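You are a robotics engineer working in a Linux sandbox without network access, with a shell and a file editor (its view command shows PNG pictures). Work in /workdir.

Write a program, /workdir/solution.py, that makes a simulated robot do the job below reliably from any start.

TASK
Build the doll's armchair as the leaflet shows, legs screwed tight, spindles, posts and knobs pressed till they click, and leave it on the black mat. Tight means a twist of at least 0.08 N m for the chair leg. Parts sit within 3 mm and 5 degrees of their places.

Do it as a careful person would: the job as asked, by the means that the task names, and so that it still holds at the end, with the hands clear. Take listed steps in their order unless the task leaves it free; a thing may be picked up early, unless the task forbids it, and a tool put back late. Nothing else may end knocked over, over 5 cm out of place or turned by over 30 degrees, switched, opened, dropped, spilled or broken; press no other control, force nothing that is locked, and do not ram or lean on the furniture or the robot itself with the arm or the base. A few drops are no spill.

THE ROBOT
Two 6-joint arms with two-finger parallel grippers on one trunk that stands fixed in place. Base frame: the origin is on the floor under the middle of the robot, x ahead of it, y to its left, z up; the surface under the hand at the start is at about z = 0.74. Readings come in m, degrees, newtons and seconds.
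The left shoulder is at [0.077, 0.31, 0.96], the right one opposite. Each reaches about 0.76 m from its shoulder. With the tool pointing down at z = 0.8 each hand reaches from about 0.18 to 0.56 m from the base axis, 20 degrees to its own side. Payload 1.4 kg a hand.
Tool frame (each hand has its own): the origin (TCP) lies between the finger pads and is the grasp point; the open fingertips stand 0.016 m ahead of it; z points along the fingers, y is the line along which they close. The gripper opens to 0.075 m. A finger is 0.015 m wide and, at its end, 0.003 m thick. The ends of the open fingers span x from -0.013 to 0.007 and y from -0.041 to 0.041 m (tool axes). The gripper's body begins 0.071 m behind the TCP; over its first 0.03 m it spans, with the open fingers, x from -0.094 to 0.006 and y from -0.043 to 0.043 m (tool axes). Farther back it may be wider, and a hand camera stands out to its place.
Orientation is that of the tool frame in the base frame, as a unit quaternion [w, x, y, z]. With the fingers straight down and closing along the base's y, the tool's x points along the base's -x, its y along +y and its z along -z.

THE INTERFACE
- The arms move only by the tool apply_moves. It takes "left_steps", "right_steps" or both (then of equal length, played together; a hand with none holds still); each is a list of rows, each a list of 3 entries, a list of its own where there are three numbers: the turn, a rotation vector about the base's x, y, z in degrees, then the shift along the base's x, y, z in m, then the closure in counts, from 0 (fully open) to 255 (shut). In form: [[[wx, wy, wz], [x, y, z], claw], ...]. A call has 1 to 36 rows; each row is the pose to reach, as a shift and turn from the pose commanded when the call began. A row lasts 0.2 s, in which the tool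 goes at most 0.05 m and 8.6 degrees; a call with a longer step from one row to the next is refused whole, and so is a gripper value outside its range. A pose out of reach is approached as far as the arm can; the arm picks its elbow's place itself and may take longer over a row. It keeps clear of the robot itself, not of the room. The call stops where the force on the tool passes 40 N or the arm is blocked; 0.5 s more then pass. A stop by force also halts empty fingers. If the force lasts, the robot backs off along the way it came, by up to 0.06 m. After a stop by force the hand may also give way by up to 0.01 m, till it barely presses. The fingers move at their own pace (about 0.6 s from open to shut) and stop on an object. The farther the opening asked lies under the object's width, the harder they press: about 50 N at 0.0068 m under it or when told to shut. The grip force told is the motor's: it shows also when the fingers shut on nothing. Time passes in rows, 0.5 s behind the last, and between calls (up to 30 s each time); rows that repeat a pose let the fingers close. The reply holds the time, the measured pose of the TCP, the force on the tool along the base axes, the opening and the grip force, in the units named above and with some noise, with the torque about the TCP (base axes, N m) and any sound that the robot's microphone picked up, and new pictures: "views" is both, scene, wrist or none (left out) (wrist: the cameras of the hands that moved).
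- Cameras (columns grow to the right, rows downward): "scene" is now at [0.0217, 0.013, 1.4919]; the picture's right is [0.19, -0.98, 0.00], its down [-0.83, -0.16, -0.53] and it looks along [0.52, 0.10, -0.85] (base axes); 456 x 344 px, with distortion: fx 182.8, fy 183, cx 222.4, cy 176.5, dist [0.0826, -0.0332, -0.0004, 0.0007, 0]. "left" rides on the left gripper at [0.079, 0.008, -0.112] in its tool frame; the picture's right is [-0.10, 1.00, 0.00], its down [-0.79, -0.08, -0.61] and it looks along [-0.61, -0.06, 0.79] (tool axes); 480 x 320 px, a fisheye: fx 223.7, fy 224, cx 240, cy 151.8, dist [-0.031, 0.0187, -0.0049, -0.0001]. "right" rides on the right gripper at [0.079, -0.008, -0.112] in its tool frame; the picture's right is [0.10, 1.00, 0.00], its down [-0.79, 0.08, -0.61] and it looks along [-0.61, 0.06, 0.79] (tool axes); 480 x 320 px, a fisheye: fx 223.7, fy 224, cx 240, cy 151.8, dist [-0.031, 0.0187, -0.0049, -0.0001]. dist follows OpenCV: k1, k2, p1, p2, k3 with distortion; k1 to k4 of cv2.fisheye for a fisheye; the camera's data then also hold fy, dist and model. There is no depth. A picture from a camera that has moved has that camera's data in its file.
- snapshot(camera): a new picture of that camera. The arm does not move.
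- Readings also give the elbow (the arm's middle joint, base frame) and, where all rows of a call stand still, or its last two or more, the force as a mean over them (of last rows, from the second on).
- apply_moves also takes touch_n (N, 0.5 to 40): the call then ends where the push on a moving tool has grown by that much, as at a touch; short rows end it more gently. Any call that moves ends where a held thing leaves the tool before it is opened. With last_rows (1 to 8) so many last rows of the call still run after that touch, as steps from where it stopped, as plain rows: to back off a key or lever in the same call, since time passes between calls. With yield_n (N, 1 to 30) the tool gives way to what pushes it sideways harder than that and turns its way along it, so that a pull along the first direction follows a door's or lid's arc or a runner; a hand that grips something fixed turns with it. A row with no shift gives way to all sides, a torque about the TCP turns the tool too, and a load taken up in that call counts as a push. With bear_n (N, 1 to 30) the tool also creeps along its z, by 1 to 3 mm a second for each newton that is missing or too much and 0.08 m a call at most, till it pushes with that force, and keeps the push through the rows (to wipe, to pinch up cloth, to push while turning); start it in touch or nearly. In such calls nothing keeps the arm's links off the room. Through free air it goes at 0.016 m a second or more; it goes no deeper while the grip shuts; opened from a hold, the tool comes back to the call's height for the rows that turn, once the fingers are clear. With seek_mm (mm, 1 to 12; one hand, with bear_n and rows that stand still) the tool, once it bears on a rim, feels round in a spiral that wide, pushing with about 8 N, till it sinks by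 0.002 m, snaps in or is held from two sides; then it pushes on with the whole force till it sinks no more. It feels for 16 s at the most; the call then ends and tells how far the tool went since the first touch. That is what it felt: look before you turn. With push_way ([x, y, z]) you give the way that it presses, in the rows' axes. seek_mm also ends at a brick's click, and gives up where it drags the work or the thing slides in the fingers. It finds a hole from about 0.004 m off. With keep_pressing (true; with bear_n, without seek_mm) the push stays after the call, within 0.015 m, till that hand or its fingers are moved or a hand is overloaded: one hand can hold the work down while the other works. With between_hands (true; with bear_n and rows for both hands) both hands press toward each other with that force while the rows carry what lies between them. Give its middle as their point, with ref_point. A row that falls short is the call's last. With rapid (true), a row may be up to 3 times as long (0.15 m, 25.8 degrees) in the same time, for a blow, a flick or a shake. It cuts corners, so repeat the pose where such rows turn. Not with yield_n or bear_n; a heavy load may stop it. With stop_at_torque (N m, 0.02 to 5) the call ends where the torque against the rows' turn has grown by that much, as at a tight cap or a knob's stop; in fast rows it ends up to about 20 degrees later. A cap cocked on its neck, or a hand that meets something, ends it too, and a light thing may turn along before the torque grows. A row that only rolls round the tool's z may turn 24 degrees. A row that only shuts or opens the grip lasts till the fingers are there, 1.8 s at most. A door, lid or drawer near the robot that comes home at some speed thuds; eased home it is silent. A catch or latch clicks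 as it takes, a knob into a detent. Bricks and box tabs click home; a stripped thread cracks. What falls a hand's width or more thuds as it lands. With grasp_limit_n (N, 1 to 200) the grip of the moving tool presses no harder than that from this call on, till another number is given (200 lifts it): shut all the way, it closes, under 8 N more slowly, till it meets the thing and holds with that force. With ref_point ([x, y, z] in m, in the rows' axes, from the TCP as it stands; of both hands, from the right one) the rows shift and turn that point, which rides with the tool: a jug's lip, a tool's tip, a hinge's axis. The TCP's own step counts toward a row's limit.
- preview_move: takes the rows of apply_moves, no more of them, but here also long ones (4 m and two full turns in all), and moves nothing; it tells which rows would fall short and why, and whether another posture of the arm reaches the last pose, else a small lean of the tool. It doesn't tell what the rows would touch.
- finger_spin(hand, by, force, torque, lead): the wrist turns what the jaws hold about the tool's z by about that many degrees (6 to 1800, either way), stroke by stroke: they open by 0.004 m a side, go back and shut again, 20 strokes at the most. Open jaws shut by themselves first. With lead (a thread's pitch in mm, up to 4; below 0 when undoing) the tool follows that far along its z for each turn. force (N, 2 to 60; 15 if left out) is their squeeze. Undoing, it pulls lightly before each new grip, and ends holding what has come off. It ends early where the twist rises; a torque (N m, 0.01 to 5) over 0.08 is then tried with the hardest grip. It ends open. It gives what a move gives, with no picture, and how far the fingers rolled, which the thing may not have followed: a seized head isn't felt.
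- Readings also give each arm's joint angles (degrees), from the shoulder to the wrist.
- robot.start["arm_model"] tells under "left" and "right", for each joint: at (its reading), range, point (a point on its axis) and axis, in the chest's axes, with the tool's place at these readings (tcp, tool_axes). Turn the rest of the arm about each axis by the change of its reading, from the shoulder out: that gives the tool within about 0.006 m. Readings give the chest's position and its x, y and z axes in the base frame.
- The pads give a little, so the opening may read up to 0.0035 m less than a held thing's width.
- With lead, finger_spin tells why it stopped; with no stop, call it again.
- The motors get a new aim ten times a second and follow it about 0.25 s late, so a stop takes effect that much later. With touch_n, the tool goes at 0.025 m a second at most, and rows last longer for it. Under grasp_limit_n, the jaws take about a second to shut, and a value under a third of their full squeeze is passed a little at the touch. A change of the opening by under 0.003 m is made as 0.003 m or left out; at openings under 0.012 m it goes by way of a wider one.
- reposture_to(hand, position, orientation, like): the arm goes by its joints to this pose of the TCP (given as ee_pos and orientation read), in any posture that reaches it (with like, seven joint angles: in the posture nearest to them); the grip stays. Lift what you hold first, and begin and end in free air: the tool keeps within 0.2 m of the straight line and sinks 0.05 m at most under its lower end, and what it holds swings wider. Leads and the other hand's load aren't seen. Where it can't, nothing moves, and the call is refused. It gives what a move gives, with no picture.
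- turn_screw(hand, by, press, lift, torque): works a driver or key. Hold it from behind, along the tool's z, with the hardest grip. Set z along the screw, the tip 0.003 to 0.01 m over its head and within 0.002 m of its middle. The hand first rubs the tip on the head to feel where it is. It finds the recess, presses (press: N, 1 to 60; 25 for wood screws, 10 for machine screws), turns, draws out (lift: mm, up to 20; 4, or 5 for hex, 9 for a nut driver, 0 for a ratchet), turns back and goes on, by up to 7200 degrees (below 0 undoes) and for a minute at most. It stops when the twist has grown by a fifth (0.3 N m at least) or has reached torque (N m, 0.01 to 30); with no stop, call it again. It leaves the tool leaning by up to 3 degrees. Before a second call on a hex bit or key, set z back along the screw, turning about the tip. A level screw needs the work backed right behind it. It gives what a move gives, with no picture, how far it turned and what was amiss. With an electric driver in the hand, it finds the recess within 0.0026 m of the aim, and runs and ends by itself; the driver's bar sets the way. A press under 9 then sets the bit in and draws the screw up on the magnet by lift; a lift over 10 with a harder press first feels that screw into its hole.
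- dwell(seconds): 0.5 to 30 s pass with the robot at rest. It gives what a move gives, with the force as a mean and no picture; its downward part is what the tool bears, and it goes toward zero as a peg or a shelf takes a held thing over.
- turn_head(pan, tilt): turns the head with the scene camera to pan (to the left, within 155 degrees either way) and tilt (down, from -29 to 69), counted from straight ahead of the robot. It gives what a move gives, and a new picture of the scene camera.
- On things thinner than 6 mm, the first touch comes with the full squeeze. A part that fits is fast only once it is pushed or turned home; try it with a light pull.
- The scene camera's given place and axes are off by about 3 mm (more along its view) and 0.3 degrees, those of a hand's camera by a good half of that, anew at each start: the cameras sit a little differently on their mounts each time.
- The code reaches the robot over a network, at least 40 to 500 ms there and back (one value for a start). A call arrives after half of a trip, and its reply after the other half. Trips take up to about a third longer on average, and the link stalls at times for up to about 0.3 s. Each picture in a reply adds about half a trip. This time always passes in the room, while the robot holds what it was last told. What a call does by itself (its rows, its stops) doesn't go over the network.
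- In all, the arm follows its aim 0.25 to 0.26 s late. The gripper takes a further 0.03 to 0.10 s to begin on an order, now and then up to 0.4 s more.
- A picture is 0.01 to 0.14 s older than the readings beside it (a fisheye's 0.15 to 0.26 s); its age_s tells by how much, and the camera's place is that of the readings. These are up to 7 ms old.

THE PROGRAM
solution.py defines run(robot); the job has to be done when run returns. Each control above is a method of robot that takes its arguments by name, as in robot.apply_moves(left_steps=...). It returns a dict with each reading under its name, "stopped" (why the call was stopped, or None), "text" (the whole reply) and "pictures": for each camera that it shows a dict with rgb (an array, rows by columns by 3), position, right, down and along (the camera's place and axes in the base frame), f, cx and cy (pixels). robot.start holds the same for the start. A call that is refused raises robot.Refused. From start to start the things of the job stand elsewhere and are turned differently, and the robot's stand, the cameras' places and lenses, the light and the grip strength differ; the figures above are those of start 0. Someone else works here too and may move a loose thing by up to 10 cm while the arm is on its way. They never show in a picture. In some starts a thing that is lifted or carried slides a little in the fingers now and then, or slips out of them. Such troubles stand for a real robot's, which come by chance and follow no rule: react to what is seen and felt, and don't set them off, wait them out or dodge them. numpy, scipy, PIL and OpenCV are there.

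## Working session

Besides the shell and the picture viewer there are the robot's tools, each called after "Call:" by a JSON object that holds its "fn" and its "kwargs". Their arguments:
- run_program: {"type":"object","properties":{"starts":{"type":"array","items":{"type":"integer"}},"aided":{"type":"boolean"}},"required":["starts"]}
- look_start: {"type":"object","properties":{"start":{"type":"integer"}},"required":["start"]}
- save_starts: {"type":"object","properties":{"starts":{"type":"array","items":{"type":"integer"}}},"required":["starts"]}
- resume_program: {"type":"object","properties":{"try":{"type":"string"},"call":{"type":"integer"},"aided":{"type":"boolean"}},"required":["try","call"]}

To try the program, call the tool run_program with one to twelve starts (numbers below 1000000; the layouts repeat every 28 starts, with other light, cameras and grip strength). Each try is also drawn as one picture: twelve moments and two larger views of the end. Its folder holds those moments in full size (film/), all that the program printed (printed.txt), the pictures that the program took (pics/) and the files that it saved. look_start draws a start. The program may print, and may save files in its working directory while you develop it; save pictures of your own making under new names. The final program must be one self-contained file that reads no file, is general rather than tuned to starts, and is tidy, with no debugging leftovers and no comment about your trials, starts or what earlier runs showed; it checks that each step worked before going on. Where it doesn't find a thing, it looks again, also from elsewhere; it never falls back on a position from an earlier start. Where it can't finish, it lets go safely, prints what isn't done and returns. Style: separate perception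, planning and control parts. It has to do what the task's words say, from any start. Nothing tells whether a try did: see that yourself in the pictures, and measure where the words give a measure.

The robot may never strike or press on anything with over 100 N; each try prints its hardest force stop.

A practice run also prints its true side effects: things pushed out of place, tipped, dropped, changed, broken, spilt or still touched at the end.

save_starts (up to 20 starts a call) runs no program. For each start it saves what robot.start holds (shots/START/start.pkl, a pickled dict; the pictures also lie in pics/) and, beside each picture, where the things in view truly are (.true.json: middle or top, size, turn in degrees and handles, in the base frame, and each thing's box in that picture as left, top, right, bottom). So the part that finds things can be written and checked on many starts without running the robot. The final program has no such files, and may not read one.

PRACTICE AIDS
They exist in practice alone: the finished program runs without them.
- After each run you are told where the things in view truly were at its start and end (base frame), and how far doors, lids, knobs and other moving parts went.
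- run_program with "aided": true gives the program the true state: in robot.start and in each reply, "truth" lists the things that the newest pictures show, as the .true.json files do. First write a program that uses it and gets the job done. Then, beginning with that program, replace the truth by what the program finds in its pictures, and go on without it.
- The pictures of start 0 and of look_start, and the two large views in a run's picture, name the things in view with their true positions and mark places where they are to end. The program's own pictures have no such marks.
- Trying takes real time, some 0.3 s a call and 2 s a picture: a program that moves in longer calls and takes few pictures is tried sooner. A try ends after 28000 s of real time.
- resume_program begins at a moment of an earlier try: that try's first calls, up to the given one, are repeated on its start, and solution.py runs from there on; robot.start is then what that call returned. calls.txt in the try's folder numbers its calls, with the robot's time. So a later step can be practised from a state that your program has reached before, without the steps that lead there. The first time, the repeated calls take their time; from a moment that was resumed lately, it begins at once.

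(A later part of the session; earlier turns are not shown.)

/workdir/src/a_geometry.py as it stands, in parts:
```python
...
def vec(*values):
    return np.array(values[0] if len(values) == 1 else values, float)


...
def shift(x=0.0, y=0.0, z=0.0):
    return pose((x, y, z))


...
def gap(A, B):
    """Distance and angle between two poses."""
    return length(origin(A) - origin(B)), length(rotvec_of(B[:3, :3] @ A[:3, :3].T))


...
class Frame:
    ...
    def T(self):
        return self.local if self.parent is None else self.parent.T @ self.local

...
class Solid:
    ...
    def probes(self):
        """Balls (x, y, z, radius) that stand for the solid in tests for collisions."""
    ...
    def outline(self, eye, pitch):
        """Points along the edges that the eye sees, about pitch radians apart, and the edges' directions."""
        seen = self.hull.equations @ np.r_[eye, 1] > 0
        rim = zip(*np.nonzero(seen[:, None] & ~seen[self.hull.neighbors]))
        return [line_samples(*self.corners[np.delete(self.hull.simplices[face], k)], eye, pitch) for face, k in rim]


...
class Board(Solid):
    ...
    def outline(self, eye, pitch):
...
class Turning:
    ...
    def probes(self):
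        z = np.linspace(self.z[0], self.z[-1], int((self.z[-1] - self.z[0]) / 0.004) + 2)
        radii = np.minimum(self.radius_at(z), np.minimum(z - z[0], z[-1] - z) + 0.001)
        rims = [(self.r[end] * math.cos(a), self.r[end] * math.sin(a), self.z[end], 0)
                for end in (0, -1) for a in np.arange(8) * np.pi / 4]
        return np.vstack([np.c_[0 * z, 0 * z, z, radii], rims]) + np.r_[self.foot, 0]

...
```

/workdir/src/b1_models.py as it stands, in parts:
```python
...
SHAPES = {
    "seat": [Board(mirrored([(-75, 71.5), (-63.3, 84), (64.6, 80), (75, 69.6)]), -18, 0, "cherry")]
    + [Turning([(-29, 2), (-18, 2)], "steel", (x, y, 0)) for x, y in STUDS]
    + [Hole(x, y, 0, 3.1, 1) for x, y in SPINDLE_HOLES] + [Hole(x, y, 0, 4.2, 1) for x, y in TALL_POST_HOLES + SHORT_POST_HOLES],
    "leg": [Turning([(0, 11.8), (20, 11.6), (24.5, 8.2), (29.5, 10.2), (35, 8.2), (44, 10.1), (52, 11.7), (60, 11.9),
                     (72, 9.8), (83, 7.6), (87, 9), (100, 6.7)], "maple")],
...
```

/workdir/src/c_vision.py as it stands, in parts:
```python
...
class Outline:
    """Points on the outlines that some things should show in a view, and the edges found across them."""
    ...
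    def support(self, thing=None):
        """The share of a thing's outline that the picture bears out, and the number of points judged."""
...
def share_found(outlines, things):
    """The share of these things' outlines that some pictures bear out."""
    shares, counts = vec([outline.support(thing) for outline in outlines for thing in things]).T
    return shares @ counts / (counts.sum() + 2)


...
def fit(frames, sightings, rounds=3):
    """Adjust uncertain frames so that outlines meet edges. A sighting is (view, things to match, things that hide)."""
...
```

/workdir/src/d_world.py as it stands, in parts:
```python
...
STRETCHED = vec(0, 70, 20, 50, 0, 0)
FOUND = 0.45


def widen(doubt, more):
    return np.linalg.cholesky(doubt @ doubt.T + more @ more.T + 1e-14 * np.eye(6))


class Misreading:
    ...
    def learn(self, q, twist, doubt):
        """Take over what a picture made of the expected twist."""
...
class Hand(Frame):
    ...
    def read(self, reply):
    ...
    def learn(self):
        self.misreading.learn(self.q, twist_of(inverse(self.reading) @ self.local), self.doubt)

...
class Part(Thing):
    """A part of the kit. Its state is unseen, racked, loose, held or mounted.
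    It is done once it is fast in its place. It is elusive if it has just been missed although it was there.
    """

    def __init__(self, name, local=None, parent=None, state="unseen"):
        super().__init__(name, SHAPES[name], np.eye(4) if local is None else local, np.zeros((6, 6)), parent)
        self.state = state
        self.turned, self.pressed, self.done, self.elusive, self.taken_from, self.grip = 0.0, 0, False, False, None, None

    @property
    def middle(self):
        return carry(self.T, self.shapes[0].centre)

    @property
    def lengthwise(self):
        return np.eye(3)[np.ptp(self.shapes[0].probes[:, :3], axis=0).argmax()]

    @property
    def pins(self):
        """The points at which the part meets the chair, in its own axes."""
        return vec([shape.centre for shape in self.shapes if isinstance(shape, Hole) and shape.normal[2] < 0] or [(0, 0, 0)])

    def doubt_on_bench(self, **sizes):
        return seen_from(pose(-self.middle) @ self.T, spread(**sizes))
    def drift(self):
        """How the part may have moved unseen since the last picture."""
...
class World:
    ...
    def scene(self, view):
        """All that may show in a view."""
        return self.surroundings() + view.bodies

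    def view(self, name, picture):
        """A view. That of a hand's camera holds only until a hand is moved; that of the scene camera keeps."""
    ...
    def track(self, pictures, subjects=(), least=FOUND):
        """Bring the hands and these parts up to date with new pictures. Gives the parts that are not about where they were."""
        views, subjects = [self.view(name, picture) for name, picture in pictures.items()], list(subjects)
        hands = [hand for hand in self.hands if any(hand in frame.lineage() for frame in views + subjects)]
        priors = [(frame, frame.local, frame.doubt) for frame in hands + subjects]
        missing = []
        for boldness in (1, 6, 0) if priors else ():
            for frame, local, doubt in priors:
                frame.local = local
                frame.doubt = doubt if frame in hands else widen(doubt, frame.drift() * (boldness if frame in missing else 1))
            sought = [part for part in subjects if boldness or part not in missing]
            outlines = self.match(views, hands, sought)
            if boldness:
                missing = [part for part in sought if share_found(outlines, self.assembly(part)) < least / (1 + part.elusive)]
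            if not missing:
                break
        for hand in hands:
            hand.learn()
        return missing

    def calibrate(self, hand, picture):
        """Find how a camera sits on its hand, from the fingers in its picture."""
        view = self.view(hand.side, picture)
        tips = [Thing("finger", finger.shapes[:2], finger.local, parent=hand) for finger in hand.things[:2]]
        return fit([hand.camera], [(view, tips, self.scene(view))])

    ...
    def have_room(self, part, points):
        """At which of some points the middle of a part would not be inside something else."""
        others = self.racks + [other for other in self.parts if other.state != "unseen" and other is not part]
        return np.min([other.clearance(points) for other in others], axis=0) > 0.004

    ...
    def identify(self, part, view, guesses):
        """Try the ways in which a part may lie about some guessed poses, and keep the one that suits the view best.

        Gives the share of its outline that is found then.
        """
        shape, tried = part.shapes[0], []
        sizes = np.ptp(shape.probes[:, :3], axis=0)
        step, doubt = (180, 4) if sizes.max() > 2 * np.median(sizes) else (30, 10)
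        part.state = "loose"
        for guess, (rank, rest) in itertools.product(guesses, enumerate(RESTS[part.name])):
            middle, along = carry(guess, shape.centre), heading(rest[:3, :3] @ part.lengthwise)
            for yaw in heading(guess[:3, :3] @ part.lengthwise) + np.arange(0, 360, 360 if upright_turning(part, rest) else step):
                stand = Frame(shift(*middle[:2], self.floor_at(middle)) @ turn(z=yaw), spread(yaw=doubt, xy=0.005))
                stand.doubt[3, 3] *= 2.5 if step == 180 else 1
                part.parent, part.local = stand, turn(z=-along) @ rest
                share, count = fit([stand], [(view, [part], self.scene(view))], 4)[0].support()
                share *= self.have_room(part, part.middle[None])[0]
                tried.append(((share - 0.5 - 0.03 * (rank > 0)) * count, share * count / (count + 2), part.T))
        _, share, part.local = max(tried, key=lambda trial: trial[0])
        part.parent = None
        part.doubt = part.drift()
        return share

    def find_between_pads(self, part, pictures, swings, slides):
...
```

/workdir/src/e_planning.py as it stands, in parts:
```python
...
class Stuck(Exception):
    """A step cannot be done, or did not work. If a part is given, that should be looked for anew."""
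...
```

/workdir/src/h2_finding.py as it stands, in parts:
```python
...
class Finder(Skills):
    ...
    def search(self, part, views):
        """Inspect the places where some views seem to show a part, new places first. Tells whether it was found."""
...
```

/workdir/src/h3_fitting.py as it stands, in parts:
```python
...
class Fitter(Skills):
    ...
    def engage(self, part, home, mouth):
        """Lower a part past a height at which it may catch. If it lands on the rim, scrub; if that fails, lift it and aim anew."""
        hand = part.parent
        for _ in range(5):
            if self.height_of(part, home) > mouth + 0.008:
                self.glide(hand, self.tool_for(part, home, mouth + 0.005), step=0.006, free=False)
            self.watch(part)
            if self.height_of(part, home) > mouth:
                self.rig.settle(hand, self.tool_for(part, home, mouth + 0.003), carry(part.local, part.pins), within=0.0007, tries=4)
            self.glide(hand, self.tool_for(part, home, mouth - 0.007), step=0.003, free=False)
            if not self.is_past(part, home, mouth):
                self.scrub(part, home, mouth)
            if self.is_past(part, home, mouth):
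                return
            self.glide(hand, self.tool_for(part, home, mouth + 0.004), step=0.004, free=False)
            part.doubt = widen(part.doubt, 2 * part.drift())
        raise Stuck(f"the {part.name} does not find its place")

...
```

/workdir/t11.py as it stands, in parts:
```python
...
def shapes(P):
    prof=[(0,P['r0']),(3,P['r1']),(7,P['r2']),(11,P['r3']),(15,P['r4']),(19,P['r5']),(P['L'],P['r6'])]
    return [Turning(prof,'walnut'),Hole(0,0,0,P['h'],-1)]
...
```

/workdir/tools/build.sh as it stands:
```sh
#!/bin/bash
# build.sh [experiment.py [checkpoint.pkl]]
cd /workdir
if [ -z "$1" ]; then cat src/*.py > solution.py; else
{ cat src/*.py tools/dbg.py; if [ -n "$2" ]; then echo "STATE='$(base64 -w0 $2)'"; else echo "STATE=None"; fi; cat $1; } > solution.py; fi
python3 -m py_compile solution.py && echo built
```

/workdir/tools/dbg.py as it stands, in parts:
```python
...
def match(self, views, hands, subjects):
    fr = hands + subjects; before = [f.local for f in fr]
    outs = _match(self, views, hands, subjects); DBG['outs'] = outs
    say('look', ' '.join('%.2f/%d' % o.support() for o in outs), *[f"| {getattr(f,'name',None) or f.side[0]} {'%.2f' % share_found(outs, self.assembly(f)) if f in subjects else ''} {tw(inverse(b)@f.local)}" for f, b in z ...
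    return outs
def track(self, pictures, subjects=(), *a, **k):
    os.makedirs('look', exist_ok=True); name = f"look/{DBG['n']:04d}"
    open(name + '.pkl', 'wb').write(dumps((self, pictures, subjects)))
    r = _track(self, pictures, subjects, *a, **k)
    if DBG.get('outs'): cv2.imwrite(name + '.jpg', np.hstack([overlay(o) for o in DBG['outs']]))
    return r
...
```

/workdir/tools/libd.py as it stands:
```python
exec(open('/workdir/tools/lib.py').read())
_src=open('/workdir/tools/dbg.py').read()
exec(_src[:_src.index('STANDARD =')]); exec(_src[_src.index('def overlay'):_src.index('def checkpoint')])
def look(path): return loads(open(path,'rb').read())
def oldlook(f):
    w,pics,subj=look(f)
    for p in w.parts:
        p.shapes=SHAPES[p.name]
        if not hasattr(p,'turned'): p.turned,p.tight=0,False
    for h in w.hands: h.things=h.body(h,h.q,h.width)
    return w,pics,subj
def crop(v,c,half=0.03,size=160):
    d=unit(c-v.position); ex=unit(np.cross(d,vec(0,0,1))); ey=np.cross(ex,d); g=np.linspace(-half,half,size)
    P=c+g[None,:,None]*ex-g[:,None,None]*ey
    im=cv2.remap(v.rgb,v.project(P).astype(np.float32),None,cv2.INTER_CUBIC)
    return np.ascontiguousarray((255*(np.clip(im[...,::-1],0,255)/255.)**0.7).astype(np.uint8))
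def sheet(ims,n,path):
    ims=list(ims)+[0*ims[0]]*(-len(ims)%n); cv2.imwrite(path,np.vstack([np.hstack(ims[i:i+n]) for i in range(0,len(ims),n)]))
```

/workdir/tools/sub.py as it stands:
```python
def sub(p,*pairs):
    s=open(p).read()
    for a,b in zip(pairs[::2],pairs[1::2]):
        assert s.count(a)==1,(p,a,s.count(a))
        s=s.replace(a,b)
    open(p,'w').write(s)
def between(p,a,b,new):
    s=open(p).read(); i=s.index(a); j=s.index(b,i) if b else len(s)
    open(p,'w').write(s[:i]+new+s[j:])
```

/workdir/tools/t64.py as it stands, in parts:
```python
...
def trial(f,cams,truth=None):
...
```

View /workdir/view/m21.png

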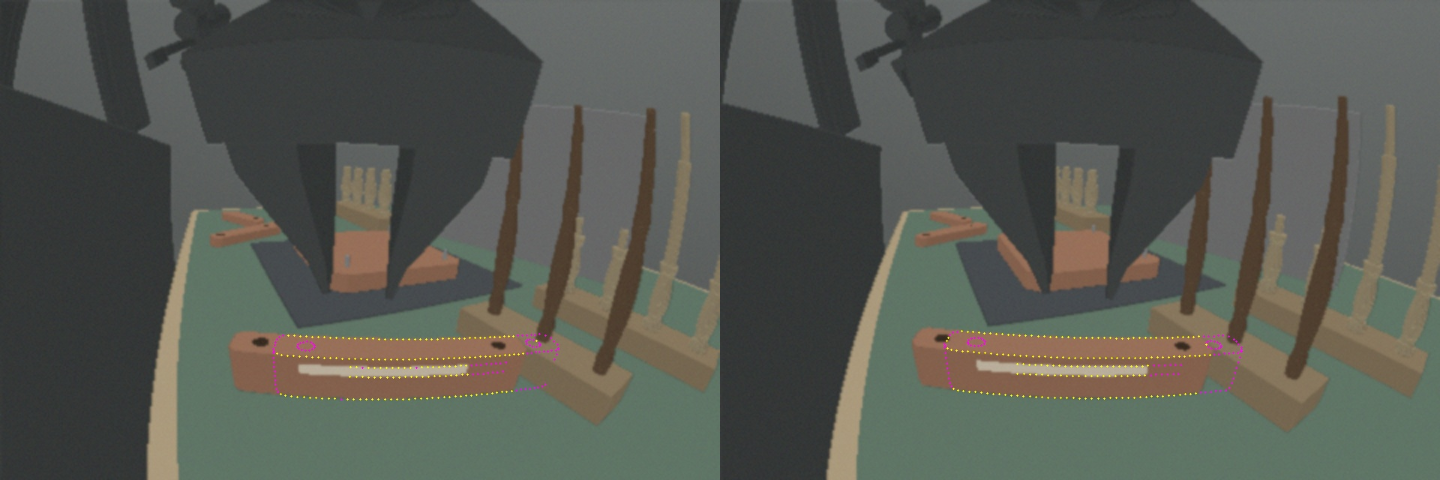

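```bash
cd /workdir; export OMP_NUM_THREADS=1; cat > tools/t98.py <<'E'
exec(open('/workdir/tools/libd.py').read())
import glob,re
def merit(w,part,views):
    outs=[Outline(v,[part],w.scene(v)) for v in views]; sc=vec([o.support() for o in outs]); return (sc[:,0]-0.5)@sc[:,1], sc[:,1].sum()
def slides(w,part,views):
    before,res=part.local,[]
    for s in (-0.036,-0.018,0.018,0.036):
        part.local=before@shift(*s*part.lengthwise); part.doubt=widen(part.drift(),np.diag(np.r_[0,0,0,0.006*part.lengthwise]))
        fit([part],[(v,[part],w.scene(v)) for v in views]); res.append((round(merit(w,part,views)[0]),round(1000*gap(part.local,before)[0])))
    part.local=before; return res
for run in sys.argv[1:]:
    for l in open(f'runs/{run}/printed.txt',errors='ignore'):
        m=re.match(r'\[(\d+) .*\] look \S+ \| \w  \S.*\| (crest|arm|spindle|leg|tall post|short post) [\d.]+ r[^|]*$',l)
        if not m: continue
        w,pics,subj=look(f'runs/{run}/look/{int(m[1]):04d}.pkl')
        p=subj[0]
        if p.state!='loose': continue
        w.track(pics,subj); views=[w.view(n,x) for n,x in pics.items()]; t=time.process_time()
        m0,c=merit(w,p,views); r=slides(w,p,views); t=time.process_time()-t
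        true=p.local; out=[]
        for off in (0.012,-0.025,0.04):
            p.local=true@shift(*off*p.lengthwise); p.doubt=p.drift(); fit([p],[(v,[p],w.scene(v)) for v in views]); a,n=merit(w,p,views); b=max(slides(w,p,views)); out.append((round(a),round(a/n+.5,2),b))
        print(run,m[1],p.name,round(m0),int(c),r,'|',out,'%.1fs'%t,flush=True)
E
python3 tools/t98.py 022_start133 022_start132 022_start130 022_start153 2>&1 | cut -c1-220
```

```text
022_start133 616 arm 70 149 [(-1, 12), (70, 0), (4, 20), (-1, 28)] | [(12, np.float64(0.58), (70, 8)), (-10, np.float64(0.43), (70, 22)), (-33, np.float64(0.25), (70, 40))] 0.2s
022_start133 618 arm 76 164 [(0, 12), (75, 0), (8, 9), (-1, 28)] | [(10, np.float64(0.56), (75, 9)), (-9, np.float64(0.45), (75, 22)), (-31, np.float64(0.29), (77, 39))] 0.2s
022_start133 634 arm 67 169 [(16, 9), (78, 0), (17, 16), (2, 24)] | [(22, np.float64(0.64), (72, 8)), (-2, np.float64(0.49), (80, 21)), (-13, np.float64(0.41), (75, 40))] 0.2s
022_start133 636 arm 89 191 [(89, 0), (89, 0), (12, 18), (5, 22)] | [(21, np.float64(0.62), (90, 8)), (1, np.float64(0.5), (88, 21)), (-23, np.float64(0.35), (93, 40))] 0.2s
022_start133 672 arm 80 166 [(12, 11), (80, 0), (80, 0), (6, 17)] | [(17, np.float64(0.61), (81, 9)), (2, np.float64(0.51), (80, 21)), (-18, np.float64(0.37), (80, 40))] 0.2s
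022_start133 674 arm 92 190 [(91, 0), (91, 0), (90, 0), (9, 19)] | [(22, np.float64(0.62), (92, 9)), (1, np.float64(0.5), (90, 21)), (-23, np.float64(0.35), (92, 39))] 0.2s
022_start133 703 crest 119 258 [(82, 37), (89, 20), (51, 12), (17, 38)] | [(52, np.float64(0.7), (118, 12)), (86, np.float64(0.89), (118, 24)), (16, np.float64(0.57), (118, 39))] 0.2s
022_start133 705 crest 123 310 [(104, 30), (122, 0), (49, 12), (4, 39)] | [(49, np.float64(0.66), (123, 12)), (102, np.float64(0.86), (123, 25)), (3, np.float64(0.51), (123, 39))] 0.2s
022_start132 43 arm 65 150 [(-2, 19), (65, 0), (9, 9), (-4, 27)] | [(9, np.float64(0.56), (65, 10)), (-4, np.float64(0.48), (65, 20)), (-14, np.float64(0.4), (64, 37))] 0.2s
022_start132 45 arm 76 169 [(-1, 20), (75, 0), (10, 8), (-6, 28)] | [(8, np.float64(0.55), (76, 9)), (-5, np.float64(0.47), (77, 20)), (-26, np.float64(0.33), (78, 37))] 0.2s
022_start132 383 arm 71 153 [(-6, 20), (71, 0), (11, 8), (-4, 24)] | [(9, np.float64(0.56), (71, 10)), (-7, np.float64(0.45), (71, 21)), (-18, np.float64(0.37), (71, 38))] 0.2s
022_start132 385 arm 77 169 [(-8, 20), (77, 0), (9, 9), (-6, 28)] | [(9, np.float64(0.55), (77, 9)), (-18, np.float64(0.4), (77, 22)), (-29, np.float64(0.31), (77, 38))] 0.2s
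022_start132 637 arm 65 152 [(-7, 21), (66, 0), (10, 11), (-4, 24)] | [(10, np.float64(0.57), (66, 10)), (-8, np.float64(0.45), (64, 21)), (-18, np.float64(0.37), (67, 38))] 0.2s
022_start132 639 arm 77 168 [(-13, 21), (76, 0), (10, 10), (-6, 28)] | [(9, np.float64(0.56), (77, 9)), (-14, np.float64(0.42), (76, 22)), (-23, np.float64(0.35), (77, 38))] 0.2s
022_start132 658 arm 78 170 [(7, 14), (77, 0), (19, 8), (7, 17)] | [(22, np.float64(0.63), (81, 9)), (-1, np.float64(0.5), (76, 21)), (-13, np.float64(0.41), (81, 40))] 0.2s
022_start132 660 arm 91 195 [(91, 0), (91, 0), (92, 0), (8, 19)] | [(23, np.float64(0.62), (92, 9)), (-1, np.float64(0.5), (91, 21)), (-23, np.float64(0.35), (92, 39))] 0.2s
022_start132 699 arm 77 171 [(8, 12), (78, 0), (20, 8), (5, 16)] | [(16, np.float64(0.6), (78, 9)), (-7, np.float64(0.47), (78, 21)), (-14, np.float64(0.4), (78, 40))] 0.2s
022_start132 701 arm 89 200 [(5, 12), (89, 0), (19, 8), (3, 17)] | [(18, np.float64(0.6), (89, 9)), (-15, np.float64(0.43), (89, 21)), (-27, np.float64(0.33), (88, 41))] 0.2s
022_start132 719 arm 73 170 [(4, 14), (73, 0), (19, 8), (2, 17)] | [(15, np.float64(0.6), (73, 10)), (-8, np.float64(0.46), (73, 21)), (-15, np.float64(0.38), (74, 40))] 0.2s
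022_start132 721 arm 83 199 [(80, 0), (81, 0), (18, 8), (2, 18)] | [(14, np.float64(0.57), (82, 9)), (-18, np.float64(0.42), (80, 21)), (-23, np.float64(0.35), (85, 39))] 0.2s
022_start132 755 crest 110 238 [(51, 37), (54, 12), (77, 2), (15, 35)] | [(48, np.float64(0.72), (110, 8)), (43, np.float64(0.66), (110, 23)), (10, np.float64(0.55), (110, 40))] 0.2s
022_start132 757 crest 119 274 [(57, 37), (50, 12), (120, 0), (3, 38)] | [(46, np.float64(0.68), (119, 8)), (51, np.float64(0.67), (119, 24)), (2, np.float64(0.51), (119, 39))] 0.2s
022_start130 715 arm 68 149 [(-2, 21), (7, 8), (3, 9), (11, 21)] | [(6, np.float64(0.54), (68, 10)), (-1, np.float64(0.5), (68, 21)), (-20, np.float64(0.27), (68, 38))] 0.2s
022_start130 717 arm 73 166 [(-3, 21), (7, 9), (73, 0), (14, 21)] | [(5, np.float64(0.53), (73, 9)), (-2, np.float64(0.49), (73, 21)), (-34, np.float64(0.15), (73, 38))] 0.2s
022_start130 736 arm 76 166 [(9, 11), (76, 0), (17, 7), (6, 17)] | [(17, np.float64(0.61), (76, 9)), (1, np.float64(0.5), (75, 21)), (-22, np.float64(0.34), (77, 39))] 0.2s
022_start130 738 arm 84 189 [(86, 0), (84, 0), (20, 5), (5, 18)] | [(22, np.float64(0.62), (87, 8)), (0, np.float64(0.5), (83, 21)), (-33, np.float64(0.28), (88, 41))] 0.2s
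022_start130 766 arm 78 164 [(4, 14), (78, 0), (20, 9), (-5, 26)] | [(16, np.float64(0.6), (80, 10)), (0, np.float64(0.5), (78, 21)), (-13, np.float64(0.4), (80, 37))] 0.2s
022_start130 768 arm 90 189 [(8, 14), (90, 0), (22, 8), (-5, 28)] | [(19, np.float64(0.61), (90, 9)), (-2, np.float64(0.49), (90, 21)), (-17, np.float64(0.39), (89, 38))] 0.2s
022_start130 797 crest 98 237 [(42, 32), (99, 0), (98, 0), (14, 31)] | [(48, np.float64(0.72), (99, 7)), (45, np.float64(0.66), (98, 21)), (2, np.float64(0.51), (99, 40))] 0.2s
022_start130 799 crest 114 279 [(26, 37), (114, 0), (115, 0), (29, 18)] | [(61, np.float64(0.75), (114, 8)), (35, np.float64(0.6), (116, 21)), (7, np.float64(0.54), (115, 39))] 0.2s
022_start153 41 crest 71 145 [(27, 33), (33, 20), (27, 12), (14, 31)] | [(27, np.float64(0.69), (71, 12)), (30, np.float64(0.77), (72, 24)), (14, np.float64(0.61), (72, 39))] 0.2s
022_start153 43 crest 78 158 [(30, 32), (34, 20), (35, 20), (30, 29)] | [(34, np.float64(0.73), (78, 12)), (33, np.float64(0.77), (78, 25)), (27, np.float64(0.73), (78, 38))] 0.2s
022_start153 621 arm 79 169 [(3, 21), (80, 0), (80, 0), (9, 15)] | [(8, np.float64(0.55), (80, 10)), (5, np.float64(0.53), (81, 21)), (-15, np.float64(0.35), (80, 38))] 0.2s
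022_start153 623 arm 91 190 [(2, 21), (50, 1), (91, 0), (12, 8)] | [(13, np.float64(0.57), (91, 9)), (1, np.float64(0.5), (91, 21)), (-19, np.float64(0.34), (91, 38))] 0.2s
022_start153 646 arm 78 169 [(7, 12), (78, 0), (17, 7), (5, 17)] | [(18, np.float64(0.61), (78, 9)), (-5, np.float64(0.47), (79, 21)), (-26, np.float64(0.32), (78, 40))] 0.2s
022_start153 648 arm 84 194 [(85, 0), (84, 0), (18, 6), (3, 18)] | [(20, np.float64(0.61), (86, 8)), (-9, np.float64(0.46), (82, 21)), (-22, np.float64(0.36), (86, 39))] 0.2s
022_start153 681 arm 67 148 [(4, 13), (68, 0), (13, 9), (-4, 27)] | [(16, np.float64(0.62), (68, 10)), (-4, np.float64(0.48), (68, 21)), (-15, np.float64(0.38), (67, 39))] 0.2s
022_start153 683 arm 76 164 [(4, 13), (76, 0), (14, 10), (-2, 22)] | [(16, np.float64(0.6), (76, 10)), (-12, np.float64(0.43), (76, 21)), (-20, np.float64(0.35), (76, 39))] 0.2s
022_start153 713 crest 80 162 [(33, 35), (39, 20), (30, 13), (13, 29)] | [(31, np.float64(0.67), (74, 13)), (36, np.float64(0.81), (74, 25)), (8, np.float64(0.55), (74, 35))] 0.2s
022_start153 715 crest 84 171 [(36, 38), (45, 20), (28, 17), (18, 27)] | [(36, np.float64(0.68), (84, 12)), (42, np.float64(0.81), (84, 25)), (10, np.float64(0.55), (84, 35))] 0.2s
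022_start153 730 crest 89 243 [(41, 35), (32, 12), (89, 0), (-11, 33)] | [(24, np.float64(0.6), (90, 8)), (26, np.float64(0.6), (89, 23)), (-16, np.float64(0.41), (89, 39))] 0.2s
022_start153 732 crest 98 275 [(34, 37), (22, 20), (47, 3), (-13, 38)] | [(11, np.float64(0.54), (99, 10)), (21, np.float64(0.57), (100, 24)), (-12, np.float64(0.44), (98, 39))] 0.2s
```

```bash
cd /workdir; export OMP_NUM_THREADS=1; cp -r src bak/src_pre_ends; cat > /tmp/e.py <<'E'
exec(open('/workdir/tools/sub.py').read())
p='/workdir/src/d_world.py'
sub(p,'''    @property
    def pins(self):''','''    @property
    def is_long(self):
        sizes = np.ptp(self.shapes[0].probes[:, :3], axis=0)
        return sizes.max() > 2 * np.median(sizes)

    @property
    def pins(self):''',
'''    def calibrate(self, hand, picture):''','''    def find_ends(self, part, views):
        """Slide a long part along itself if its ends show clearly better elsewhere. Its sides alone would match anywhere."""
        def merit(outlines):
            shares, counts = vec([outline.support() for outline in outlines]).T
            return (shares - 0.5) @ counts

        sightings, before, along = [(view, [part], self.scene(view)) for view in views], part.local, part.lengthwise
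        if part.state == "loose":
            along = (part.T[:3, :3] @ along * (1, 1, 0)) @ part.T[:3, :3]
        tried = [(merit([Outline(*sighting) for sighting in sightings]) + CLEARLY_BETTER, before, part.doubt)]
        for slide in (0, -0.018, 0.018, -0.036, 0.036):
            part.local, part.doubt = before @ shift(*slide * along), widen(part.drift(), np.r_[0, 0, 0, 0.006 * along][:, None])
            tried.append((merit(fit([part], sightings)), part.local, part.doubt))
        _, part.local, part.doubt = max(tried, key=lambda trial: trial[0])

    def calibrate(self, hand, picture):''',
'FOUND = 0.45\n','FOUND = 0.45\nCLEARLY_BETTER = 10\n')
E
python3 /tmp/e.py; cat > tools/t99.py <<'E'
exec(open('/workdir/tools/libd.py').read())
import glob,re
def merit(w,part,views):
    outs=[Outline(v,[part],w.scene(v)) for v in views]; sc=vec([o.support() for o in outs]); return (sc[:,0]-0.5)@sc[:,1], sc[:,1].sum()
def slides(w,part,views):
    before,res=part.local,[]
    for s in (0,-0.036,-0.018,0.018,0.036):
        part.local=before@shift(*s*part.lengthwise); part.doubt=widen(part.drift(),np.r_[0,0,0,0.006*part.lengthwise][:,None])
        fit([part],[(v,[part],w.scene(v)) for v in views]); res.append((round(merit(w,part,views)[0]),round(1000*gap(part.local,before)[0])))
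    part.local=before; return res
for run in sys.argv[1:]:
    for l in open(f'runs/{run}/printed.txt',errors='ignore'):
        m=re.match(r'\[(\d+) .*\] look .*\| (crest|arm|spindle|leg|tall post|short post) [\d.]+ r',l)
        if not m: continue
        w,pics,subj=look(f'runs/{run}/look/{int(m[1]):04d}.pkl')
        p=subj[0]
        if p.state!='held': continue
        w.track(pics,subj); views=[w.view(n,x) for n,x in pics.items()]
        m0,c=merit(w,p,views); r=slides(w,p,views); far=max([x for x in r if x[1]>2] or [(-99,0)]); near=max([x for x in r if x[1]<=2] or [(-99,0)])
        true,out=p.local,[]
        for off in (0.006,-0.012):
            p.local=true@shift(*off*p.lengthwise); p.doubt=p.drift(); fit([p],[(v,[p],w.scene(v)) for v in views]); a,n=merit(w,p,views); e=gap(p.local,true)[0]; w.find_ends(p,views); out.append((round(a),float(round(a/n+.5,2)),round(1000*e),round(1000*gap(p.local,true)[0])))
        print(run[4:],m[1],p.name,round(m0),int(c),'far',far[0]-round(m0),far[1],'near',near[0]-round(m0),'|',*out,flush=True)
E
(timeout 550 python3 tools/t99.py 022_start133 022_start132 022_start135 022_start138 > /tmp/a.txt 2>&1 &  timeout 550 python3 tools/t99.py 022_start130 022_start153 022_start129 022_start155 > /tmp/b.txt 2>&1; wait); cat /tmp/a.txt /tmp/b.txt | wc -l; head -50 /tmp/a.txt | cut -c1-140
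```

```text
285
start133 69 leg 52 168 far -65 11 near 1 | (-2, 0.49, 4, 0) (-26, 0.35, 12, 0)
start133 72 leg 47 170 far -62 11 near 2 | (16, 0.6, 2, 0) (-24, 0.36, 12, 0)
start133 156 leg 53 173 far -68 39 near 0 | (-2, 0.49, 4, 0) (-31, 0.32, 12, 0)
start133 159 leg 50 173 far -63 10 near 0 | (46, 0.76, 1, 1) (-24, 0.36, 12, 0)
start133 236 leg 49 165 far -58 8 near -1 | (29, 0.67, 1, 0) (-24, 0.35, 12, 0)
start133 239 leg 39 164 far -49 38 near 0 | (12, 0.57, 3, 0) (-30, 0.32, 12, 0)
start133 320 leg 51 168 far -58 39 near 1 | (14, 0.58, 3, 0) (-18, 0.39, 12, 0)
start133 323 leg 44 166 far -49 38 near -3 | (16, 0.59, 3, 0) (-20, 0.38, 12, 0)
start133 458 spindle 85 228 far -15 3 near -2 | (63, 0.77, 4, 1) (8, 0.53, 11, 1)
start133 461 spindle 66 229 far -38 9 near 0 | (51, 0.72, 4, 0) (20, 0.59, 11, 1)
start133 480 spindle 57 225 far -41 13 near 1 | (43, 0.69, 5, 0) (-1, 0.5, 11, 0)
start133 483 spindle 71 224 far -26 4 near 0 | (48, 0.72, 5, 0) (16, 0.58, 11, 0)
start133 503 spindle 84 227 far -40 8 near -1 | (62, 0.77, 5, 0) (5, 0.52, 11, 0)
start133 506 spindle 78 227 far -15 3 near -1 | (53, 0.73, 4, 0) (24, 0.61, 11, 0)
start133 525 tall post 56 214 far -39 21 near 0 | (29, 0.64, 4, 0) (-4, 0.48, 12, 0)
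start133 528 tall post 66 203 far -55 22 near 0 | (33, 0.67, 5, 0) (9, 0.55, 12, 0)
start133 547 tall post 66 232 far -55 21 near 2 | (46, 0.7, 5, 0) (19, 0.58, 12, 0)
start133 550 tall post 75 234 far -45 17 near -2 | (62, 0.77, 4, 0) (28, 0.62, 12, 0)
start133 576 short post 17 125 far -39 19 near 0 | (-21, 0.32, 6, 0) (-28, 0.26, 11, 0)
start133 579 short post 23 124 far -35 20 near 0 | (3, 0.52, 4, 0) (-16, 0.35, 11, 4)
start133 602 short post 22 117 far -28 22 near -1 | (7, 0.56, 5, 5) (-20, 0.32, 11, 3)
start133 605 short post 18 115 far -29 35 near 1 | (-1, 0.49, 5, 0) (-19, 0.31, 12, 0)
start133 624 arm 40 165 far 39 3 near -139 | (-2, 0.49, 3, 4) (-5, 0.47, 11, 0)
start133 643 arm 104 314 far -112 18 near 1 | (109, 0.83, 1, 1) (5, 0.51, 10, 0)
start133 646 arm 99 322 far -124 22 near 0 | (53, 0.67, 2, 0) (-2, 0.49, 11, 0)
start133 651 arm 100 316 far -140 29 near 1 | (44, 0.64, 2, 0) (-13, 0.46, 11, 0)
start133 658 arm 85 278 far -111 22 near -1 | (8, 0.53, 4, 0) (-34, 0.39, 11, 0)
start133 681 arm 109 298 far -114 19 near 0 | (108, 0.86, 1, 1) (5, 0.52, 11, 0)
start133 684 arm 111 310 far -121 19 near 0 | (113, 0.87, 1, 1) (10, 0.53, 9, 0)
start133 688 arm 106 303 far -131 31 near 2 | (56, 0.69, 2, 0) (1, 0.5, 10, 0)
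start133 693 arm 101 282 far -121 20 near 1 | (84, 0.8, 1, 0) (-15, 0.45, 12, 0)
start133 713 crest 140 579 far -50 32 near -1 | (61, 0.61, 4, 0) (89, 0.65, 12, 0)
start133 716 crest 157 579 far -48 24 near 0 | (83, 0.65, 2, 0) (102, 0.67, 12, 0)
start133 721 crest 140 583 far -59 32 near 1 | (62, 0.61, 4, 0) (77, 0.63, 12, 0)
start132 51 arm 91 206 far -102 23 near 0 | (39, 0.69, 2, 0) (-11, 0.45, 12, 0)
start132 73 leg 50 173 far -63 11 near 0 | (49, 0.78, 0, 0) (-27, 0.34, 11, 0)
start132 76 leg 51 174 far -61 11 near 0 | (45, 0.76, 1, 1) (-35, 0.3, 12, 0)
start132 153 leg 44 169 far -62 8 near -1 | (15, 0.59, 2, 0) (-34, 0.3, 13, 0)
start132 156 leg 38 168 far -56 10 near 1 | (-1, 0.49, 4, 0) (-32, 0.31, 12, 0)
start132 237 leg 52 163 far -66 8 near 1 | (6, 0.54, 3, 0) (-26, 0.35, 12, 0)
start132 240 leg 51 166 far -63 36 near 0 | (15, 0.59, 2, 0) (-27, 0.34, 12, 0)
start132 311 leg 61 173 far -75 40 near -1 | (58, 0.83, 1, 1) (-26, 0.35, 12, 0)
start132 314 leg 47 172 far -59 36 near 1 | (27, 0.66, 1, 0) (-29, 0.33, 12, 0)
start132 390 arm 78 188 far -94 10 near -2 | (37, 0.7, 3, 0) (-16, 0.42, 12, 0)
start132 466 spindle 65 244 far -28 8 near 8 | (40, 0.67, 5, 2) (0, 0.5, 10, 2)
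start132 469 spindle 60 248 far -26 7 near 1 | (41, 0.66, 5, 1) (-3, 0.48, 11, 1)
start132 491 spindle 61 241 far -8 3 near -1 | (48, 0.7, 4, 0) (-26, 0.4, 10, 0)
start132 494 spindle 57 249 far -30 7 near 0 | (45, 0.68, 4, 0) (-19, 0.42, 10, 0)
start132 517 spindle 67 237 far -53 7 near 0 | (53, 0.72, 4, 0) (-8, 0.47, 11, 0)
start132 520 spindle 55 242 far -39 6 near -1 | (30, 0.62, 5, 0) (-9, 0.46, 10, 0)
```

```bash
cd /workdir; cat /tmp/a.txt /tmp/b.txt | python3 -c "
import sys,re
rows=[]
for l in sys.stdin:
    m=re.search(r'far (-?\d+) (\d+) near (-?\d+) \| \((.*?)\) \((.*?)\)',l)
    if not m: print(l); continue
    a=[float(x) for x in m[4].split(',')]; b=[float(x) for x in m[5].split(',')]
    rows.append((int(m[1]),int(m[2]),int(m[3]),a,b,l))
for r in sorted(rows,key=lambda r:-r[0])[:12]: print(r[5].strip())
print('near>10'); [print(r[5].strip()) for r in rows if r[2]>10]
print('unrecovered',sum(r[3][3]>2 for r in rows),sum(r[4][3]>2 for r in rows),'of',len(rows), 'off before',sum(r[3][2]>2 for r in rows),sum(r[4][2]>2 for r in rows))
"
```

```text
start133 624 arm 40 165 far 39 3 near -139 | (-2, 0.49, 3, 4) (-5, 0.47, 11, 0)
start153 495 spindle 72 237 far -1 3 near -1 | (67, 0.79, 4, 4) (-4, 0.48, 10, 4)
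start132 491 spindle 61 241 far -8 3 near -1 | (48, 0.7, 4, 0) (-26, 0.4, 10, 0)
start153 448 spindle 81 229 far -11 5 near 2 | (68, 0.8, 5, 0) (23, 0.61, 11, 2)
start129 552 spindle 82 231 far -13 4 near 0 | (67, 0.79, 4, 0) (22, 0.6, 10, 0)
start129 562 spindle 78 234 far -14 4 near 0 | (60, 0.76, 4, 0) (33, 0.65, 10, 0)
start133 458 spindle 85 228 far -15 3 near -2 | (63, 0.77, 4, 1) (8, 0.53, 11, 1)
start133 506 spindle 78 227 far -15 3 near -1 | (53, 0.73, 4, 0) (24, 0.61, 11, 0)
start153 498 spindle 55 233 far -18 6 near 0 | (46, 0.7, 4, 4) (13, 0.56, 10, 4)
start153 472 spindle 46 238 far -19 6 near -1 | (28, 0.62, 5, 0) (6, 0.53, 11, 0)
start153 579 short post 7 125 far -19 21 near 1 | (-12, 0.41, 6, 0) (-9, 0.42, 12, 12)
start129 482 spindle 84 230 far -19 4 near -1 | (67, 0.79, 4, 1) (1, 0.5, 11, 0)
near>10
unrecovered 12 19 of 285 off before 206 285
```

```bash
cd /workdir; export OMP_NUM_THREADS=1; cat > /tmp/e.py <<'E'
exec(open('/workdir/tools/sub.py').read())
p='/workdir/src/d_world.py'
sub(p,'''        for hand in hands:
            hand.learn()
        return missing
''','''        for hand in hands:
            hand.learn()
        for part in subjects:
            if part.is_long and part.state in ("loose", "held") and part not in missing:
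                self.find_ends(part, views)
        return missing
''',
'''        shape, tried = part.shapes[0], []
        sizes = np.ptp(shape.probes[:, :3], axis=0)
        step, doubt = (180, 4) if sizes.max() > 2 * np.median(sizes) else (30, 10)
''','''        shape, tried = part.shapes[0], []
        step, doubt = (180, 4) if part.is_long else (30, 10)
''',
'stand.doubt[3, 3] *= 2.5 if step == 180 else 1','stand.doubt[3, 3] *= 2.5 if part.is_long else 1',
'''                tried.append(((share - 0.5 - 0.03 * (rank > 0)) * count, share * count / (count + 2), part.T))
        _, share, part.local = max(tried, key=lambda trial: trial[0])
        part.parent = None
        part.doubt = part.drift()
        return share
''','''                tried.append(((share - 0.5 - 0.03 * (rank > 0)) * count, part.T))
        part.parent, part.local = None, max(tried, key=lambda trial: trial[0])[1]
        if part.is_long:
            self.find_ends(part, [view])
        part.doubt = part.drift()
        return share_found([Outline(view, [part], self.scene(view))], [part]) * self.have_room(part, part.middle[None])[0]
''')
sub('/workdir/src/h3_fitting.py','raise Stuck(f"the {part.name} does not find its place")','raise Stuck(f"the {part.name} does not find its place")')
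E
python3 /tmp/e.py; cat src/e_planning.py | head -30; python3 - <<'E'
exec(open('/workdir/tools/libd.py').read())
print({n:Part(n).is_long for n in SHAPES})
E
(timeout 560 python3 tools/mock.py 21 fast vision slip@14 exp > /tmp/m21.txt 2>&1 & timeout 560 python3 tools/mock.py 8 fast vision slide@16 slide@18 move@19 > /tmp/m8.txt 2>&1; wait); grep -n -a "TROUBLE\|MOCK: \|identify.*crest\|^start\|undone" /tmp/m21.txt | cut -c1-160; cat /tmp/m8.txt
```

```text
# ======================================================================================
# Planning: clearances and routes.
# ======================================================================================

ROUTE_MARGIN = 0.015
SELF_MARGIN = 0.005
PEDESTAL_MARGINS = (0.01, 0.01, 0.002)
JOINT_LEVERS = vec(0.45, 0.45, 0.35, 0.28, 0.22, 0.12)


class Stuck(Exception):
    """A step cannot be done, or did not work. If a part is given, that should be looked for anew."""

    def __init__(self, message, part=None):
        super().__init__(message)
        self.part = part


class NoWay(Stuck):
    """No free way to a pose was found."""


def clearance(probes, obstacles, enough=0.03):
    """For each placing of a set of balls in a stack, the least distance to any obstacle; what is beyond enough is not told apart."""
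    least = np.full(len(probes), enough)
    if not probes.size:
        return least
    middles = probes[:, np.r_[probes[0, :, :3].argmin(0), probes[0, :, :3].argmax(0)], :3].mean(1)
{'seat': np.False_, 'leg': np.True_, 'spindle': np.True_, 'tall post': np.True_, 'short post': np.True_, 'arm': np.True_, 'crest': np.True_, 'knob': np.False_}
8:[30 64s w17] identify 0.99 crest loose [ 0.328 -0.222  0.753] x-113 z[-0. -0.  1.]
61:[78 156s w59] ## TROUBLE need at least one array to concatenate vstack < fit < match < match < track < track < screw < mount < persist
81:[101 196s w63] ## TROUBLE need at least one array to concatenate vstack < fit < match < match < track < track < screw < mount < persist
102:[124 244s w70] ## TROUBLE need at least one array to concatenate vstack < fit < match < match < track < track < screw < mount < persist
123:[145 283s w76] ## TROUBLE need at least one array to concatenate vstack < fit < match < match < track < track < screw < mount < persist
295:MOCK: slip short post
297:[352 760s w164] ## TROUBLE the short post is not where it should be check < travel < present < mount < persist
489:[559 1225s w247] ## undone []
491:start 21: robot 1225s calls 559 pics 166 cpu 242 takes 22 true mounted 16 yaw -30 [-0.011 -0.   ]
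Trouble: need at least one array to concatenate
Trouble: need at least one array to concatenate
Trouble: need at least one array to concatenate
Trouble: need at least one array to concatenate
MOCK: slide arm
Trouble: the arm is not where it should be
MOCK: slide crest
Trouble: the crest is not where it should be
MOCK: moved knob
Trouble: the knob is not where it should be
The chair is built and stands on the mat.
start 8: robot 1223s calls 550 pics 176 cpu 267 takes 20 true mounted 16 yaw 0 [-0.022 -0.022]
```

```bash
cd /workdir; export OMP_NUM_THREADS=1; cat > /tmp/e.py <<'E'
exec(open('/workdir/tools/sub.py').read())
sub('/workdir/src/h3_fitting.py','raise Stuck(f"the {part.name} does not find its place")','raise Stuck(f"the {part.name} does not find its place", part)')
E
python3 /tmp/e.py; bash tools/build.sh; python3 -m py_compile solution.py && echo ok; rm -rf bak/src_run23; cp -r src bak/src_run23; awk 'length>140' solution.py | wc -l; head -30 solution.py; pkill -f tools/mock.py
```

```text
built
ok
0
"""Builds the doll's armchair with two arms, guided by the cameras.

The file has five parts, each using only those before it:
  geometry and models  shapes of the kit, the workplace and the robot; the arms' kinematics
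  perception           fits those shapes to pictures, and learns how far off the hands' readings are
  planning             grips, places for new grips, viewpoints, free routes, and ways to turn the chair over
  control              drives the soft joints; takes, fits, presses and screws parts; searches for what has gone astray
  the job              the leaflet's steps in their order, each checked and, after trouble, tried again
"""

import contextlib
import copy
import itertools
import math
import re
from functools import cached_property
from typing import NamedTuple

import cv2
import numpy as np
from scipy.ndimage import gaussian_filter1d, maximum_filter1d
from scipy.sparse.csgraph import dijkstra
from scipy.spatial import ConvexHull
from scipy.spatial.transform import Rotation


# ======================================================================================
# Geometry: poses are 4 x 4 matrices, lengths are metres, angles are degrees.
# ======================================================================================
```

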